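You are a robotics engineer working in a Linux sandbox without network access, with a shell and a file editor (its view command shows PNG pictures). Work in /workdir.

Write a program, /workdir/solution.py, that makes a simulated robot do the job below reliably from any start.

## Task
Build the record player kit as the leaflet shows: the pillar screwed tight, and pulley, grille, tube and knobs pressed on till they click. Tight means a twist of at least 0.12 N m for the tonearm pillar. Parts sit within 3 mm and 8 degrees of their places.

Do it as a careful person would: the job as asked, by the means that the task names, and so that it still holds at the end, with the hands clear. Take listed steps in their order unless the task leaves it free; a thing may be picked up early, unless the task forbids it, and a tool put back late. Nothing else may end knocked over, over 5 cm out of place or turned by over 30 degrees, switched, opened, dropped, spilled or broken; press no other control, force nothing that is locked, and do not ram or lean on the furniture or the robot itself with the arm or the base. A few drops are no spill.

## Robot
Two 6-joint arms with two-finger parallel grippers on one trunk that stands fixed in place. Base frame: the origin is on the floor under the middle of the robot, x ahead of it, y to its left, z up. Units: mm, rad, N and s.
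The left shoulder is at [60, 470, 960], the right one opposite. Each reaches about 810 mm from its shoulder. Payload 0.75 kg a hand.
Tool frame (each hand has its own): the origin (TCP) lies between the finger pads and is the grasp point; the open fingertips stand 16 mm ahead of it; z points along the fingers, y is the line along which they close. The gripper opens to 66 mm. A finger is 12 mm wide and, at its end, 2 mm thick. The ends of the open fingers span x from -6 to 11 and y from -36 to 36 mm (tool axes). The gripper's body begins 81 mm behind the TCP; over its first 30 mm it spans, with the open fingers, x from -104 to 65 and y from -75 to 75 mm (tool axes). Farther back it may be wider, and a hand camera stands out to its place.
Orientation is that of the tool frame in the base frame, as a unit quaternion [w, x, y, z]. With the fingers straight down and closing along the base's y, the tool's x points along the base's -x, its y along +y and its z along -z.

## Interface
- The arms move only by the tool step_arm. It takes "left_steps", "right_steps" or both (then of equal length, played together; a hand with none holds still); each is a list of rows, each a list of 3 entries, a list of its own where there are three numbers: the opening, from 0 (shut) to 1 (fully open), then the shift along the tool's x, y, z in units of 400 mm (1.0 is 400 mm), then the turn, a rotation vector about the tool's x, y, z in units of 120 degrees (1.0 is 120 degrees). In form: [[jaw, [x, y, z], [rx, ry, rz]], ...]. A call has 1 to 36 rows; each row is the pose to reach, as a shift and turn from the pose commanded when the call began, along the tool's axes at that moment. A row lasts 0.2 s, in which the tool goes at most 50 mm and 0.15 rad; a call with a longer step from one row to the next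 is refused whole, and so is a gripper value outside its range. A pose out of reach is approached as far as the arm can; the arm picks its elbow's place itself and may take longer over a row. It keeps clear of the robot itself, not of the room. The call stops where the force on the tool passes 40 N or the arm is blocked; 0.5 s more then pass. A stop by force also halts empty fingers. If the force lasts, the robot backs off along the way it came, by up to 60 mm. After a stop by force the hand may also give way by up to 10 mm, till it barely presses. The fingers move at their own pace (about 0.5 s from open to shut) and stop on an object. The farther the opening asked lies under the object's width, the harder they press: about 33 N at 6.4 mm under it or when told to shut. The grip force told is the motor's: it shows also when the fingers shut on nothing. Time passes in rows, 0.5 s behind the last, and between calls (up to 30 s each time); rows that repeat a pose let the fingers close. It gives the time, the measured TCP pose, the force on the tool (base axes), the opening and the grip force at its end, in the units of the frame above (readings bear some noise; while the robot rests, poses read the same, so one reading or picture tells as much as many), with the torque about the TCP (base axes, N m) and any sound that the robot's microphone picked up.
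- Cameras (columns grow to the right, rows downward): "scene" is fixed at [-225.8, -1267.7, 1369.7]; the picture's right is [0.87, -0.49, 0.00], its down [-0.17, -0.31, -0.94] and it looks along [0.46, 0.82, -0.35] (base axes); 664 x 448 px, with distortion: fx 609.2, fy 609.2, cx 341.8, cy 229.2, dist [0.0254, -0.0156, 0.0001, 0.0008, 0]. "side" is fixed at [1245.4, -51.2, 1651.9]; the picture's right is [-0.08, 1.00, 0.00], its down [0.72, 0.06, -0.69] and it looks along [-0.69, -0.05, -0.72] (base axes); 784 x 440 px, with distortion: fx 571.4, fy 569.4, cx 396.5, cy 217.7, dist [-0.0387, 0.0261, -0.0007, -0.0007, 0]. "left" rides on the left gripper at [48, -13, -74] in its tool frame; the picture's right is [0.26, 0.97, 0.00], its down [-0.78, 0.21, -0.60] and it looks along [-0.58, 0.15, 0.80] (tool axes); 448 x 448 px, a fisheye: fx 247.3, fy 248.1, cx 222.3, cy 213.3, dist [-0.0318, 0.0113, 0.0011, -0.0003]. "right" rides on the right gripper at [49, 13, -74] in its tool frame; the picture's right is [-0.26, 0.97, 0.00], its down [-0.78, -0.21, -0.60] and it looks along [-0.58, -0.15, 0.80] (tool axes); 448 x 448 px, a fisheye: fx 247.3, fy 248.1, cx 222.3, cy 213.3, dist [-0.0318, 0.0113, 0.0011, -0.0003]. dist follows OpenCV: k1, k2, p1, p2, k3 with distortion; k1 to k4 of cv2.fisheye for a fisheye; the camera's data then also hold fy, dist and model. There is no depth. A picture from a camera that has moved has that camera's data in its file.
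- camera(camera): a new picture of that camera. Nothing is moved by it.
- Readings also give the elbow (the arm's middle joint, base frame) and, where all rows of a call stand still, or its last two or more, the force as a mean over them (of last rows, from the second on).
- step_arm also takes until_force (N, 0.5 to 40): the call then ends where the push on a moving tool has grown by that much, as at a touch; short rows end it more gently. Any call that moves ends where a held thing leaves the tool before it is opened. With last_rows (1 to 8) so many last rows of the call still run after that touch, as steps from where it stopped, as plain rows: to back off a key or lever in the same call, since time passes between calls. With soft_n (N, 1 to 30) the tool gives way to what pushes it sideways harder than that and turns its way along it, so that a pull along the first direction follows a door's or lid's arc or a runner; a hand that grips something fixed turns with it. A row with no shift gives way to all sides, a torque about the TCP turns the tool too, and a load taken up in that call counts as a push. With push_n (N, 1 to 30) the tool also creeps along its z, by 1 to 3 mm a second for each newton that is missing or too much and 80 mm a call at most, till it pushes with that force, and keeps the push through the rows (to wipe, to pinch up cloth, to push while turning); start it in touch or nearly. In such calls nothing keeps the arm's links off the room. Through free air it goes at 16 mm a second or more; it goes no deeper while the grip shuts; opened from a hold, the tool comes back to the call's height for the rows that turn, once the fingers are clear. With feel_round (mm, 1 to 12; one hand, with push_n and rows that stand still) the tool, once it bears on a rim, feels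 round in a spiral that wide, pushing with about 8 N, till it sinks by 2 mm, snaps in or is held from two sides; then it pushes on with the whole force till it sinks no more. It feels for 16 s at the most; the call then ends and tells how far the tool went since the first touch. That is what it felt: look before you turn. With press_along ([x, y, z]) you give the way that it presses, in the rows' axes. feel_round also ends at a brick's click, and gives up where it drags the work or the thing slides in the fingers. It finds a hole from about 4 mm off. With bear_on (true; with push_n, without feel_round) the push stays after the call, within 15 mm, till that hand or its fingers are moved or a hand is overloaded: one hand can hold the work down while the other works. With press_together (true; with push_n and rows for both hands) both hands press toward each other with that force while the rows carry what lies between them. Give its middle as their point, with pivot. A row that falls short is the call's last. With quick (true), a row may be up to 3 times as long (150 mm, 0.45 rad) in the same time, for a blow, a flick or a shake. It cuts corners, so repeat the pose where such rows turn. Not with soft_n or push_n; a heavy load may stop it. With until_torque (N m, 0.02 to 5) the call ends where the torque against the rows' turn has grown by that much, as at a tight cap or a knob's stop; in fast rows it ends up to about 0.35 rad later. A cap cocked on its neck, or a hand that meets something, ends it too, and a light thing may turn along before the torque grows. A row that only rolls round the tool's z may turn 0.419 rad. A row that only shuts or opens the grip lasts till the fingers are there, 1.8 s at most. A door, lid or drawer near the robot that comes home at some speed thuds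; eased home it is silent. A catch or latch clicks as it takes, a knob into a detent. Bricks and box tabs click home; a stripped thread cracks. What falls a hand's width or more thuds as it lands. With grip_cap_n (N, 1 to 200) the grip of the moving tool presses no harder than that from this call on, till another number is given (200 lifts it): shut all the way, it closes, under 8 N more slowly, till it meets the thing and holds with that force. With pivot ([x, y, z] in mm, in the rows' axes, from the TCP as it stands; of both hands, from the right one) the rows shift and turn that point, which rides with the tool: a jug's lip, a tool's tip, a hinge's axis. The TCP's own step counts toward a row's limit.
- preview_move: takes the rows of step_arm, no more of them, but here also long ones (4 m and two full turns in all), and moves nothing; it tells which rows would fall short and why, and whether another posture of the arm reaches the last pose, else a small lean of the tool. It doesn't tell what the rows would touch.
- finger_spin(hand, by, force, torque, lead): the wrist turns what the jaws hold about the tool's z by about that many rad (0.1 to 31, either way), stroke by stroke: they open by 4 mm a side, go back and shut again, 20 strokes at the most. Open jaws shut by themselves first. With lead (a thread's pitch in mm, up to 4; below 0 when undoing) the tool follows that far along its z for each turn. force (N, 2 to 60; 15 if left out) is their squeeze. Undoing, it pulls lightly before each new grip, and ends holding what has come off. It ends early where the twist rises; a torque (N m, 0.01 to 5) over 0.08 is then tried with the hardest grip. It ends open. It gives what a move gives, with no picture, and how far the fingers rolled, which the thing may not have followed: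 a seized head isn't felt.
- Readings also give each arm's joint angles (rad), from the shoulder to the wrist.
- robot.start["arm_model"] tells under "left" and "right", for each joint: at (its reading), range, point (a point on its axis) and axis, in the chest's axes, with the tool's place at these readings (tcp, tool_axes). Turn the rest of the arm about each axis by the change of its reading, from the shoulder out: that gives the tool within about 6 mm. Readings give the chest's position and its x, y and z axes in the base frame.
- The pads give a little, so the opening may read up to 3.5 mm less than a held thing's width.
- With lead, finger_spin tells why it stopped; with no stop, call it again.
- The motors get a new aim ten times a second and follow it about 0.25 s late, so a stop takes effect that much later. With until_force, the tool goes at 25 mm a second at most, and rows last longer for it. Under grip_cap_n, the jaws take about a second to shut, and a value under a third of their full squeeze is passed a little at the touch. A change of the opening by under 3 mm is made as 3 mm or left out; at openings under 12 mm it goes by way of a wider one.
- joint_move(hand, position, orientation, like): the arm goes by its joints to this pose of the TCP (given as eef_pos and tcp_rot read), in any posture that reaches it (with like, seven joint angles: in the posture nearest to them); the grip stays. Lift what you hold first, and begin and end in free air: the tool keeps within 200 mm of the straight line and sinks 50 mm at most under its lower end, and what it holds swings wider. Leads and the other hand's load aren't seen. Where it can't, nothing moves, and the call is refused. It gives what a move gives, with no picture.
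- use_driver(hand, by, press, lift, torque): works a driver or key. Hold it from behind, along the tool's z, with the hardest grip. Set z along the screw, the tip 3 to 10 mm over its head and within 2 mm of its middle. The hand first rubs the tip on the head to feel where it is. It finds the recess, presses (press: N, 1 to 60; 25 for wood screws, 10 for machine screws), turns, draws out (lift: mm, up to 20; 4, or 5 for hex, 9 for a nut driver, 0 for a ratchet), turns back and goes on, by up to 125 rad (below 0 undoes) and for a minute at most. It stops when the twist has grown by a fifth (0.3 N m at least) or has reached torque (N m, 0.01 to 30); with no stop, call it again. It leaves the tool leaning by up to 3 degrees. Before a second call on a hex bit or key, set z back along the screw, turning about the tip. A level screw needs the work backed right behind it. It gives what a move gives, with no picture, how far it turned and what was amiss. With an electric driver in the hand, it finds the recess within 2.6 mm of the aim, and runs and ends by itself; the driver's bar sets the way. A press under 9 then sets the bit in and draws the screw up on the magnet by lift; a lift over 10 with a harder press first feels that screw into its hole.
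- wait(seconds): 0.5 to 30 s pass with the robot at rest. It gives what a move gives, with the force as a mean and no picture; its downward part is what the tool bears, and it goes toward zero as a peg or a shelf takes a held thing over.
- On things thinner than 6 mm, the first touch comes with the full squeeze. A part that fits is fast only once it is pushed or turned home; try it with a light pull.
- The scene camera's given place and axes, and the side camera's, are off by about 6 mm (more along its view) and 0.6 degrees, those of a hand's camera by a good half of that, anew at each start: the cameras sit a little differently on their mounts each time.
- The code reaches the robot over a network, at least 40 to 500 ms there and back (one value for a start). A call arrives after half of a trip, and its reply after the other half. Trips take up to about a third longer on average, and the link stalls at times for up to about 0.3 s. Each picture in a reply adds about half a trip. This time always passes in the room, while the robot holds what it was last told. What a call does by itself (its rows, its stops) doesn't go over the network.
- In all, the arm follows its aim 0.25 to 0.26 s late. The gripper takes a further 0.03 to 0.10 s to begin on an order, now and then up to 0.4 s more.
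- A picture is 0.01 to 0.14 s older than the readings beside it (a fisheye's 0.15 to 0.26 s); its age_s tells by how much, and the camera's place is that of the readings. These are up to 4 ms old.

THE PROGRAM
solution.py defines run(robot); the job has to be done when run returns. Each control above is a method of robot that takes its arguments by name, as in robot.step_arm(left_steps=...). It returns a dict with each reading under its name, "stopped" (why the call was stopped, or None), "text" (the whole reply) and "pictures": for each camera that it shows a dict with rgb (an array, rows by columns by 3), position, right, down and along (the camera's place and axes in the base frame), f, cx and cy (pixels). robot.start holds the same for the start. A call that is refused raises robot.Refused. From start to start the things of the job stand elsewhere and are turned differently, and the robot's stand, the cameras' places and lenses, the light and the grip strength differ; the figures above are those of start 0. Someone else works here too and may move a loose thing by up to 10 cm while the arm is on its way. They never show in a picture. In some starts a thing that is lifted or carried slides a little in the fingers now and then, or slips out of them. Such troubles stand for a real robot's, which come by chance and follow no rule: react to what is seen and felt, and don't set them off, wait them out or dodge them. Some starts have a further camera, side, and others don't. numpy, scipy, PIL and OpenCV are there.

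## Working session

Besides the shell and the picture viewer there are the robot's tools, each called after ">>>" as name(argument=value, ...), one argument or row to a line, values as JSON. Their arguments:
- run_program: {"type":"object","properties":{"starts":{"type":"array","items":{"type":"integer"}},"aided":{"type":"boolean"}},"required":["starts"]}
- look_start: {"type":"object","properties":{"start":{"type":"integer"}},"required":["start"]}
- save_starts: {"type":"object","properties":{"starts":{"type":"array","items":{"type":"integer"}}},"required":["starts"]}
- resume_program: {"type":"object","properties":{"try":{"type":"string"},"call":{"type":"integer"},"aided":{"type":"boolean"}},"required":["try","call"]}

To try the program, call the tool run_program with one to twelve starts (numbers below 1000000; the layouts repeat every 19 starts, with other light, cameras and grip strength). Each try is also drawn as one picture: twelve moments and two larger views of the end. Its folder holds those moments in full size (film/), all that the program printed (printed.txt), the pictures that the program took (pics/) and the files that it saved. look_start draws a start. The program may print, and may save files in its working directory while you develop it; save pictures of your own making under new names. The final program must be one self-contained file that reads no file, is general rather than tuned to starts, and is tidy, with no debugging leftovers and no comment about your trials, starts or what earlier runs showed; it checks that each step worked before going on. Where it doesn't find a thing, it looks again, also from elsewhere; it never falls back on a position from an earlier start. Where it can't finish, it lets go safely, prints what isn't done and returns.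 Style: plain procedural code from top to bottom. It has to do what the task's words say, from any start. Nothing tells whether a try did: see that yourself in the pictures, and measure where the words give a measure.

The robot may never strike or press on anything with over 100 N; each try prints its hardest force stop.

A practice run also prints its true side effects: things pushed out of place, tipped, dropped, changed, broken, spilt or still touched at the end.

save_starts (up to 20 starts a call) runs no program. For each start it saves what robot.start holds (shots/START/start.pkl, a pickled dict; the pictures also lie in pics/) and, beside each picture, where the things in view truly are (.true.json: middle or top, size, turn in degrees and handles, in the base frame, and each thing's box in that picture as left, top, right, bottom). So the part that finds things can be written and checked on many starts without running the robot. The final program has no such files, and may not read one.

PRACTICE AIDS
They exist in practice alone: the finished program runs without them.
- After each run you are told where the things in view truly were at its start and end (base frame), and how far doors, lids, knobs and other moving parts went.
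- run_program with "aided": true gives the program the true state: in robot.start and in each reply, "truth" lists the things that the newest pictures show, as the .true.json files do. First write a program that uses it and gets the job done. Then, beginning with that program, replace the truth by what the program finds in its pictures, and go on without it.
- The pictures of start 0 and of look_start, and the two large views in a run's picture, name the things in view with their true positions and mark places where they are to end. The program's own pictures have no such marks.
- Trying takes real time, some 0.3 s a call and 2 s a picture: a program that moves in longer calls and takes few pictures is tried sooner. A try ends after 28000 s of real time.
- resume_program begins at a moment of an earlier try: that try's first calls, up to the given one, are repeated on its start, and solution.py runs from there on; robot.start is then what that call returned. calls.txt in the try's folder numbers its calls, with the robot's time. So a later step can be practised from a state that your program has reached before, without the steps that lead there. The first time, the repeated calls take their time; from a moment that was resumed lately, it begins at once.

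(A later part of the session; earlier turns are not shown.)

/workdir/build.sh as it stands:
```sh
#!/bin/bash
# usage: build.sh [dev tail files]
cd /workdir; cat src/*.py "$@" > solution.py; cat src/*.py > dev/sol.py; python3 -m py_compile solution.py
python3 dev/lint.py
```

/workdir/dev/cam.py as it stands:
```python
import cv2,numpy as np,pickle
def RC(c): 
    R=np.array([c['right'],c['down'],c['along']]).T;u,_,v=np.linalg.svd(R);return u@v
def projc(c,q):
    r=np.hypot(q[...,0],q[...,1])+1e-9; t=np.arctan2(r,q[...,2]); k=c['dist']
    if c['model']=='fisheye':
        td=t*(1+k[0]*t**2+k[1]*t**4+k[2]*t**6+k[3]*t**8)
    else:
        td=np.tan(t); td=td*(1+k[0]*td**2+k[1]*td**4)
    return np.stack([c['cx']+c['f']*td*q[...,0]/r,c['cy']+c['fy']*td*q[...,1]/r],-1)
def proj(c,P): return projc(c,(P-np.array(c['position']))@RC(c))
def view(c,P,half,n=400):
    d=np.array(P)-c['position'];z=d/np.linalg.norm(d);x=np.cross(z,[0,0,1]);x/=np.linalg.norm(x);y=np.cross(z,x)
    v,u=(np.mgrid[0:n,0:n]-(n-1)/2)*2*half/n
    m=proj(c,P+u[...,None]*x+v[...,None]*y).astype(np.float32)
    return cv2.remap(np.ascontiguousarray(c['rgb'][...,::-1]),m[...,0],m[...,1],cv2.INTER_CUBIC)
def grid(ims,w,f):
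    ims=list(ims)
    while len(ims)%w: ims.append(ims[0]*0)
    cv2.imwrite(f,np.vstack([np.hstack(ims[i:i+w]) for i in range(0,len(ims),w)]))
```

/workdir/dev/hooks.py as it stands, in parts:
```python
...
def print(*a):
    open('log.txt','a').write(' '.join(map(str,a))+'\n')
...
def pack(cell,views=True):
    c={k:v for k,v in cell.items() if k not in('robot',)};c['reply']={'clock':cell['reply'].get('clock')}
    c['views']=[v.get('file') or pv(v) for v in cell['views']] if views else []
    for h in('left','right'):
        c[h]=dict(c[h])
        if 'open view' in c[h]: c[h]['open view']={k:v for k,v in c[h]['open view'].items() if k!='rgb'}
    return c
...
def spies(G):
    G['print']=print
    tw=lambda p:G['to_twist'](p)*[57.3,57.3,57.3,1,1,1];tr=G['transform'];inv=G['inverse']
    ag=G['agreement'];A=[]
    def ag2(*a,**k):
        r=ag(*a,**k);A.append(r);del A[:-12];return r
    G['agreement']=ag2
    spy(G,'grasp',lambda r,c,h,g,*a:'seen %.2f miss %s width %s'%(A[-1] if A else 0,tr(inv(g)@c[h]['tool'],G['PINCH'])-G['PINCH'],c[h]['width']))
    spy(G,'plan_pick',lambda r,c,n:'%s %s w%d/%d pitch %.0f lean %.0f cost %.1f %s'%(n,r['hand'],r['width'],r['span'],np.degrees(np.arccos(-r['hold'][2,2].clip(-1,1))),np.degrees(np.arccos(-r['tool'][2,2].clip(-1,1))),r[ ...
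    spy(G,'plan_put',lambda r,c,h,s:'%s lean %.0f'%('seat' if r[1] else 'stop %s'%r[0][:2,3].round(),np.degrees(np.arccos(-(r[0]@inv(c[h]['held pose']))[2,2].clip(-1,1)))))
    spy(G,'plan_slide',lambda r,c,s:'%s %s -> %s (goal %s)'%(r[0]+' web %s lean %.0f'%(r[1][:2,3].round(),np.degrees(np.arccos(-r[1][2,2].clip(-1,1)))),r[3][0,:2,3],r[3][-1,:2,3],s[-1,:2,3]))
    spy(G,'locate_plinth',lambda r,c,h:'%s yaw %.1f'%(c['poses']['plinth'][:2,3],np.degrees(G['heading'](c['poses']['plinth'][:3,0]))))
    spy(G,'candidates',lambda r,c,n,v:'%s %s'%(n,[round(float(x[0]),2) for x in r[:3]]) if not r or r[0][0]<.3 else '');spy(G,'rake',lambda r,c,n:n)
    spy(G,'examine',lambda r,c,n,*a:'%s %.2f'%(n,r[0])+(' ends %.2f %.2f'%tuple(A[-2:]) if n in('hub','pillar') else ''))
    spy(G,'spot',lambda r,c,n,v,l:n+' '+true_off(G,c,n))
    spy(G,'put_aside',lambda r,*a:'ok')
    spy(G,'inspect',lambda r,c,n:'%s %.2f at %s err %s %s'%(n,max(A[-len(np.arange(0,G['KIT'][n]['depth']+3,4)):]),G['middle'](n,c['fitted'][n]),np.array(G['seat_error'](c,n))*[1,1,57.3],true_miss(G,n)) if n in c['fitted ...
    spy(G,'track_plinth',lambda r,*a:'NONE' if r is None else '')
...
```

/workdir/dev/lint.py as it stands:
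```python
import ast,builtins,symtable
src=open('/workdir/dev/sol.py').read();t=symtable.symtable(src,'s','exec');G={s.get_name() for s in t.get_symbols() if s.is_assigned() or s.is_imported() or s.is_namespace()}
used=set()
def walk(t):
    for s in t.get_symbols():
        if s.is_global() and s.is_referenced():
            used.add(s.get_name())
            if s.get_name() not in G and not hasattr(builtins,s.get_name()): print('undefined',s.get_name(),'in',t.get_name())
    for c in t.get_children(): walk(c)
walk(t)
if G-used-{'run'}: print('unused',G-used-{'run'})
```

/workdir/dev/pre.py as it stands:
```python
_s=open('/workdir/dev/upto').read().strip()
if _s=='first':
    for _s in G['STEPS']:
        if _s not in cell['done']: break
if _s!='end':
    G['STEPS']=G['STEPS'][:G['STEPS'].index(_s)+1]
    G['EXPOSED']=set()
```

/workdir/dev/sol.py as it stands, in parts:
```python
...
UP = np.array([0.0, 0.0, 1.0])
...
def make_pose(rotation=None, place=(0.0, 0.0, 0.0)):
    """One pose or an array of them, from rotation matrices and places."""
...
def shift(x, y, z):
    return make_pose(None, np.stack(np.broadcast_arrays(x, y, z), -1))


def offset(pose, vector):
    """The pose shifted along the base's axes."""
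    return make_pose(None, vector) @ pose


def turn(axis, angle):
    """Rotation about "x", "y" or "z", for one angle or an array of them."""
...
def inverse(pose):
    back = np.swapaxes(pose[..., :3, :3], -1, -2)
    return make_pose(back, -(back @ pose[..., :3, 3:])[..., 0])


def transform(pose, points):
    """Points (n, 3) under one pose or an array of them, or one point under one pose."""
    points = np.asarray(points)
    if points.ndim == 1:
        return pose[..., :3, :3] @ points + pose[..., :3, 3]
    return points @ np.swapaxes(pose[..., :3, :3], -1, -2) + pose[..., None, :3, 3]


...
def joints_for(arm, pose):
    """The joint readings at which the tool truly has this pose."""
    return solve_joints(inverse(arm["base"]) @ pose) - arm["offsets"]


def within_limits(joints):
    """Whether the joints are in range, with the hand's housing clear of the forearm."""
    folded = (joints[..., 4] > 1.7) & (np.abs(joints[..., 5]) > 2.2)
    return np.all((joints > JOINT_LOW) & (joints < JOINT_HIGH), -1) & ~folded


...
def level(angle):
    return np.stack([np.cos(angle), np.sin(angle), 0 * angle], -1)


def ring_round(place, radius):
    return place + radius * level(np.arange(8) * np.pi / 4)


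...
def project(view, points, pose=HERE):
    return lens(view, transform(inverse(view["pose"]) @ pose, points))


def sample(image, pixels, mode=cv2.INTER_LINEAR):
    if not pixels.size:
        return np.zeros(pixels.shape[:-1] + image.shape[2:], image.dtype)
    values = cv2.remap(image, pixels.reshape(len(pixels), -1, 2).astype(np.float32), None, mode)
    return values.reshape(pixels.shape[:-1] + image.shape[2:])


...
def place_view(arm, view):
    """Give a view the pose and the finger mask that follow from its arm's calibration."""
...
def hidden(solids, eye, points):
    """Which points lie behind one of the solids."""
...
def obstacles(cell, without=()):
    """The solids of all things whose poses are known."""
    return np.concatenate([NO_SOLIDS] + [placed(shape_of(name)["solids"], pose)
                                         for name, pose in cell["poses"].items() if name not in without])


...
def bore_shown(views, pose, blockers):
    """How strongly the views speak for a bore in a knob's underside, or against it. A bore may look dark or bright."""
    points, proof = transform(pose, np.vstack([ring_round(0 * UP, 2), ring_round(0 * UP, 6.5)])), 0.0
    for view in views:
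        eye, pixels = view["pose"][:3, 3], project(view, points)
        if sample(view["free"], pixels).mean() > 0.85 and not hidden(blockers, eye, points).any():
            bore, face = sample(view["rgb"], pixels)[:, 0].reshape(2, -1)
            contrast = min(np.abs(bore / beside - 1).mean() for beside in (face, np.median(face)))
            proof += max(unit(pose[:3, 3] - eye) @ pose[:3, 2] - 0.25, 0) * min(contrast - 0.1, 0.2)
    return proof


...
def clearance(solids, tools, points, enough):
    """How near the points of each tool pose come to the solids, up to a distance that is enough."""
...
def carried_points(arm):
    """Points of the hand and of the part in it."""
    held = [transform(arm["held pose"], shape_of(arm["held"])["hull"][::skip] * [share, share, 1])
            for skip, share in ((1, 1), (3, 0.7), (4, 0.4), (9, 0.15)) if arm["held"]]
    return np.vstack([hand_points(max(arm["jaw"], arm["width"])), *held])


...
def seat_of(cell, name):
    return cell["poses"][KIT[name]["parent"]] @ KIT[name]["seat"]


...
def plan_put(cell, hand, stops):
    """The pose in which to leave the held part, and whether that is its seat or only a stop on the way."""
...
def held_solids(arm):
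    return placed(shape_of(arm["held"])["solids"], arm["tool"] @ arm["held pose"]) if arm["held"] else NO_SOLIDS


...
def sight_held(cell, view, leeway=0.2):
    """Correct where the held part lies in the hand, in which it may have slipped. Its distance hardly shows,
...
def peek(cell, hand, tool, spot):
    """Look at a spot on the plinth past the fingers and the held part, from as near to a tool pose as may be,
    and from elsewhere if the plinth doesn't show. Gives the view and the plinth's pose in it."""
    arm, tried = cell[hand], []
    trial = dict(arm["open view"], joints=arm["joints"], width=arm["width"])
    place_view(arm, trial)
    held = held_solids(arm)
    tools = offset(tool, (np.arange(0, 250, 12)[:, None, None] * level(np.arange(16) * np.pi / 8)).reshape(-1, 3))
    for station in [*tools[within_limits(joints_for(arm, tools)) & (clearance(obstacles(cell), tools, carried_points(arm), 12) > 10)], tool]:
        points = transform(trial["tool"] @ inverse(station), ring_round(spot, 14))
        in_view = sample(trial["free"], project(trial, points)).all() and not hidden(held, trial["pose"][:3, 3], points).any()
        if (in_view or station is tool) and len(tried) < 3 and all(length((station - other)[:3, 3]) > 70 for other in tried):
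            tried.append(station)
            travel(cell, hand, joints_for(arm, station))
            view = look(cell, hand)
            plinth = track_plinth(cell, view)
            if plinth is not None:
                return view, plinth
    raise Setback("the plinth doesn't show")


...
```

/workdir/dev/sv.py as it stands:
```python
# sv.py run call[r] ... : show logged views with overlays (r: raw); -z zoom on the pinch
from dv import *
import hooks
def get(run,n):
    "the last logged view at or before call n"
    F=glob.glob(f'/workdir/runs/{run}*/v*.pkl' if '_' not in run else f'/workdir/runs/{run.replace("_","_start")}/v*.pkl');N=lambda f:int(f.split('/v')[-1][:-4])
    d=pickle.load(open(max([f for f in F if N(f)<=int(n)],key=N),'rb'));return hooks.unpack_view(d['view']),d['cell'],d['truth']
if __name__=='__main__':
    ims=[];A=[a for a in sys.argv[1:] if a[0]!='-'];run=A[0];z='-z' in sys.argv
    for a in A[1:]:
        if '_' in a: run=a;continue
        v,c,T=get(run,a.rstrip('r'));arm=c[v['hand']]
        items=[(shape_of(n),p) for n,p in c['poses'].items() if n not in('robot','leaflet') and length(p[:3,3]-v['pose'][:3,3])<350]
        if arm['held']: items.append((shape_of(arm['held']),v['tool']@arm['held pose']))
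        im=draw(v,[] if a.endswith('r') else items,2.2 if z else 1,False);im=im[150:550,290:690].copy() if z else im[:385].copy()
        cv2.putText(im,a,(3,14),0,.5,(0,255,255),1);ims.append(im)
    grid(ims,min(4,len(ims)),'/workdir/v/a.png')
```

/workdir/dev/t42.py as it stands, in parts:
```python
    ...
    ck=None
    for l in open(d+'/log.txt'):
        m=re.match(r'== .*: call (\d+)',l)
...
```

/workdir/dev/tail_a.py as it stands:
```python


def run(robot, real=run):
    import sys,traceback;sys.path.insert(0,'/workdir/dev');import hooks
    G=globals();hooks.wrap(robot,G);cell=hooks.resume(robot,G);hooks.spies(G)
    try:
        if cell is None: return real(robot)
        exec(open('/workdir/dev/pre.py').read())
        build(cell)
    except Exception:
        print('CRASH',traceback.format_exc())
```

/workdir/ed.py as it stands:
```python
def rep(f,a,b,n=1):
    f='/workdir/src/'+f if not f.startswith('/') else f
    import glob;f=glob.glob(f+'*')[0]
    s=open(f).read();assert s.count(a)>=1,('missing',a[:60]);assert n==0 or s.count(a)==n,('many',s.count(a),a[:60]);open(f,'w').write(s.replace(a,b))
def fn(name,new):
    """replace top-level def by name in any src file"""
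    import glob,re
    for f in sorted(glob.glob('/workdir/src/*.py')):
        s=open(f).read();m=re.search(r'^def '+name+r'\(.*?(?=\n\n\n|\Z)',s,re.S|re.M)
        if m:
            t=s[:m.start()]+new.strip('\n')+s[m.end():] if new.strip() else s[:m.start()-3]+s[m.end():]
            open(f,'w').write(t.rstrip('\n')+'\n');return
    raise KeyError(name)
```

View /workdir/v/a.png

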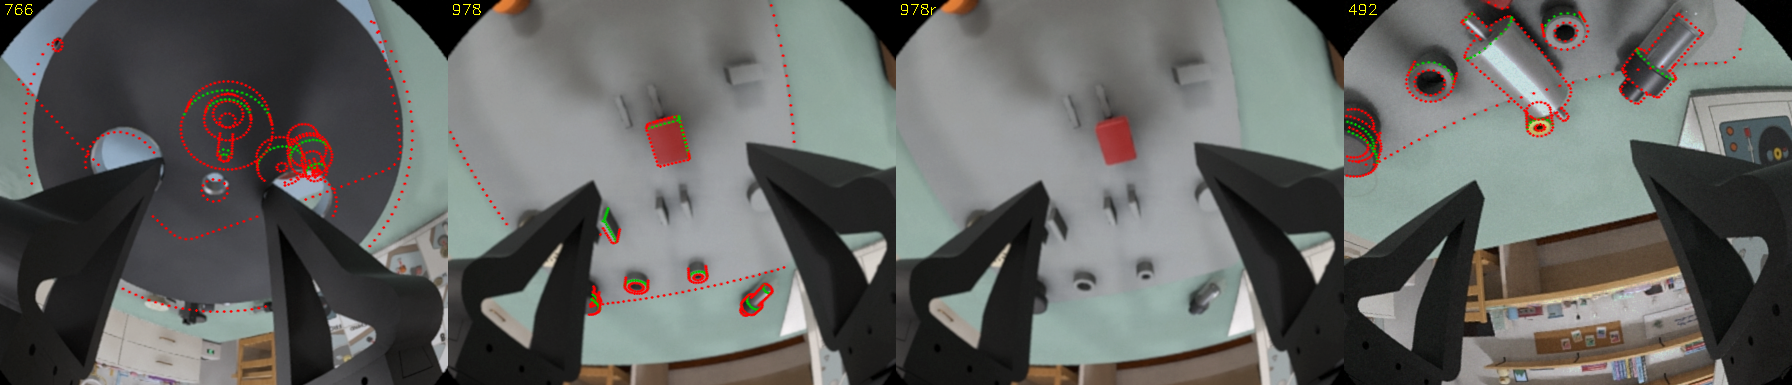

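```bash
cd /workdir/dev && export OMP_NUM_THREADS=1; cat > t44.py <<'E'
from dv import *
import hooks,re,sol
from sv import get
for d in sorted(glob.glob('../runs/057_*')+glob.glob('../runs/050_*')+glob.glob('../runs/052_*')):
  run=d.split('/')[-1].replace('start','');L=open(d+'/log.txt').read()
  for m in re.finditer(r'plan_pick platter.*\n.*\n  #(\d+) held',L):
    v,c,T=get(run,m[1]);hand=v['hand'];arm=c[hand];sight_held(c,v,np.inf)
    try: pose,f=plan_put(c,hand,[])
    except Setback: continue
    seat=seat_of(c,'platter');tool=seat@shift(0,0,52)@inverse(seat)@pose@inverse(arm['held pose']);spot=seat[:3,3]
    trial=dict(arm['open view'],joints=arm['joints'],width=arm['width'],rgb=v['rgb']);place_view(arm,trial);held=held_solids(arm);out=[]
    for spin,rise in ((0,0),(0,25),(.6,0),(-.6,0)):
        t0=offset(make_pose((turn('z',spin)@tool)[:3,:3],tool[:3,3]),rise*UP)
        tools=offset(t0,(np.arange(0,250,12)[:,None,None]*level(np.arange(16)*np.pi/8)).reshape(-1,3))
        a=within_limits(joints_for(arm,tools));b=clearance(obstacles(c),tools,carried_points(arm),12)>10
        def iv(s):
            p=transform(trial['tool']@inverse(s),ring_round(spot,14));return sample(trial['free'],project(trial,p)).all() and not hidden(held,trial['pose'][:3,3],p).any()
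        w=np.array([iv(s) for s in tools]);out.append('%d/%d/%d/%d'%(w.sum(),(w&a).sum(),(w&b).sum(),(w&a&b).sum()))
    print(run,m[1],'view/reach/clear/all',out)
E
python3 t44.py
```

```text
050_11400 886 view/reach/clear/all ['19/19/19/19', '12/12/12/12', '23/20/23/20', '20/20/20/20']
050_11403 608 view/reach/clear/all ['15/15/15/15', '8/8/8/8', '10/7/10/7', '10/10/10/10']
050_11406 715 view/reach/clear/all ['22/3/22/3', '27/4/27/4', '25/9/25/9', '26/3/26/3']
050_11406 795 view/reach/clear/all ['14/2/14/2', '15/0/15/0', '27/0/27/0', '27/2/27/2']
050_11407 895 view/reach/clear/all ['8/5/8/5', '8/4/8/4', '16/8/16/8', '15/15/15/15']
050_11408 590 view/reach/clear/all ['16/16/16/16', '11/11/11/11', '21/21/21/21', '19/19/19/19']
050_11412 552 view/reach/clear/all ['20/20/20/20', '12/12/12/12', '15/10/15/10', '14/13/14/13']
050_11414 653 view/reach/clear/all ['21/20/21/20', '13/9/13/9', '18/11/18/11', '17/16/17/16']
050_11417 616 view/reach/clear/all ['16/16/16/16', '11/7/11/7', '17/10/17/10', '16/14/16/14']
050_11418 766 view/reach/clear/all ['20/1/20/1', '16/1/16/1', '12/0/12/0', '12/2/12/2']
052_13301 582 view/reach/clear/all ['16/15/16/15', '7/5/7/5', '13/9/13/9', '12/11/12/11']
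052_13302 617 view/reach/clear/all ['10/10/10/10', '3/3/3/3', '4/3/4/3', '3/3/3/3']
052_13304 760 view/reach/clear/all ['22/2/22/2', '14/3/14/3', '18/1/18/1', '18/6/18/6']
052_13305 790 view/reach/clear/all ['17/17/17/17', '10/10/10/10', '9/9/9/9', '10/10/10/10']
052_13309 579 view/reach/clear/all ['14/14/14/14', '8/6/8/6', '6/4/6/4', '7/6/7/6']
052_13310 584 view/reach/clear/all ['16/9/16/9', '7/3/7/3', '12/9/12/9', '9/8/9/8']
052_13311 580 view/reach/clear/all ['16/16/16/16', '9/9/9/9', '14/14/14/14', '13/13/13/13']
052_13313 592 view/reach/clear/all ['24/24/24/24', '15/12/15/12', '17/12/17/12', '18/16/18/16']
052_13315 549 view/reach/clear/all ['17/17/17/17', '11/11/11/11', '10/7/10/7', '9/9/9/9']
052_13316 766 view/reach/clear/all ['18/18/18/18', '12/12/12/12', '15/12/15/12', '14/14/14/14']
057_19000 612 view/reach/clear/all ['24/24/24/24', '18/18/18/18', '16/14/16/14', '13/13/13/13']
057_19001 609 view/reach/clear/all ['19/18/19/18', '11/8/11/8', '16/9/16/9', '15/14/15/14']
057_19002 572 view/reach/clear/all ['14/13/14/13', '7/2/7/2', '17/9/17/9', '17/16/17/16']
057_19005 762 view/reach/clear/all ['19/19/19/19', '11/11/11/11', '11/11/11/11', '10/10/10/10']
057_19006 761 view/reach/clear/all ['7/6/1/0', '6/4/6/4', '6/0/4/0', '6/6/3/3']
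057_19006 824 view/reach/clear/all ['20/0/20/0', '18/0/18/0', '25/9/25/9', '24/2/24/2']
057_19010 561 view/reach/clear/all ['16/9/16/9', '9/4/9/4', '12/9/12/9', '12/11/12/11']
057_19011 574 view/reach/clear/all ['18/18/18/18', '12/12/12/12', '14/14/14/14', '14/14/14/14']
057_19013 610 view/reach/clear/all ['19/19/19/19', '12/12/12/12', '12/9/12/9', '12/12/12/12']
057_19015 559 view/reach/clear/all ['15/15/15/15', '5/5/5/5', '12/10/12/10', '10/10/10/10']
057_19017 631 view/reach/clear/all ['16/16/16/16', '6/6/6/6', '11/9/11/9', '11/11/11/11']
```

```bash
cd /workdir && export OMP_NUM_THREADS=1; cp -r src src_057; python3 - <<'E'
from ed import *
rep('70','''    tools = offset(tool, (np.arange(0, 250, 12)[:, None, None] * level(np.arange(16) * np.pi / 8)).reshape(-1, 3))
''','''    ways = (np.arange(0, 250, 12)[:, None, None] * level(np.arange(16) * np.pi / 8)).reshape(-1, 3)
    tools = np.vstack([offset(tool @ turn("z", spin), ways) for spin in (0, 0.7, -0.7)])
''')
rep('45','''bore, face = sample(view["rgb"], pixels)[:, 0].reshape(2, -1)''','''bore, face = sample(view["rgb"], pixels)[:, 0].reshape(2, -1) + 1e-3''')
E
./build.sh dev/tail_a.py; cd dev; sed -i 's/for spin,rise in .*/for spin in (0,.7,-.7):/; s/        t0=offset.*/        t0=tool@turn("z",spin)/' t44.py; python3 t44.py | grep "06 \|18 \|04 "
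```

```text
050_11406 715 view/reach/clear/all ['22/3/22/3', '21/11/14/4', '19/4/19/4']
050_11406 795 view/reach/clear/all ['14/2/14/2', '22/3/22/3', '23/0/23/0']
050_11418 766 view/reach/clear/all ['20/1/20/1', '23/2/23/2', '20/0/20/0']
052_13304 760 view/reach/clear/all ['22/2/22/2', '14/11/14/11', '20/0/20/0']
057_19006 761 view/reach/clear/all ['7/6/1/0', '4/4/0/0', '5/2/5/2']
057_19006 824 view/reach/clear/all ['20/0/20/0', '10/0/10/0', '22/7/22/7']
```

```bash
cd /workdir && ./build.sh && cp solution.py dev/final_058.py && cp -r src src_058 && tail -5 solution.py && grep -c "" solution.py && grep -n "open(\|truth\|pickle\|hooks" solution.py; rm -rf runs/055_start1710[0239] runs/055_start17118; df -h . | tail -1
```

```text
    for hand in HANDS:
        with contextlib.suppress(Setback, robot.Refused):
            park(cell, hand)
    left = [name for name in KIT if name not in cell["done"] or cell["amiss"][name]]
    print("Not done: " + ", ".join(left) if left else "The record player is built.")
2303
/dev/vda        252G   19G   63G  23% /
```

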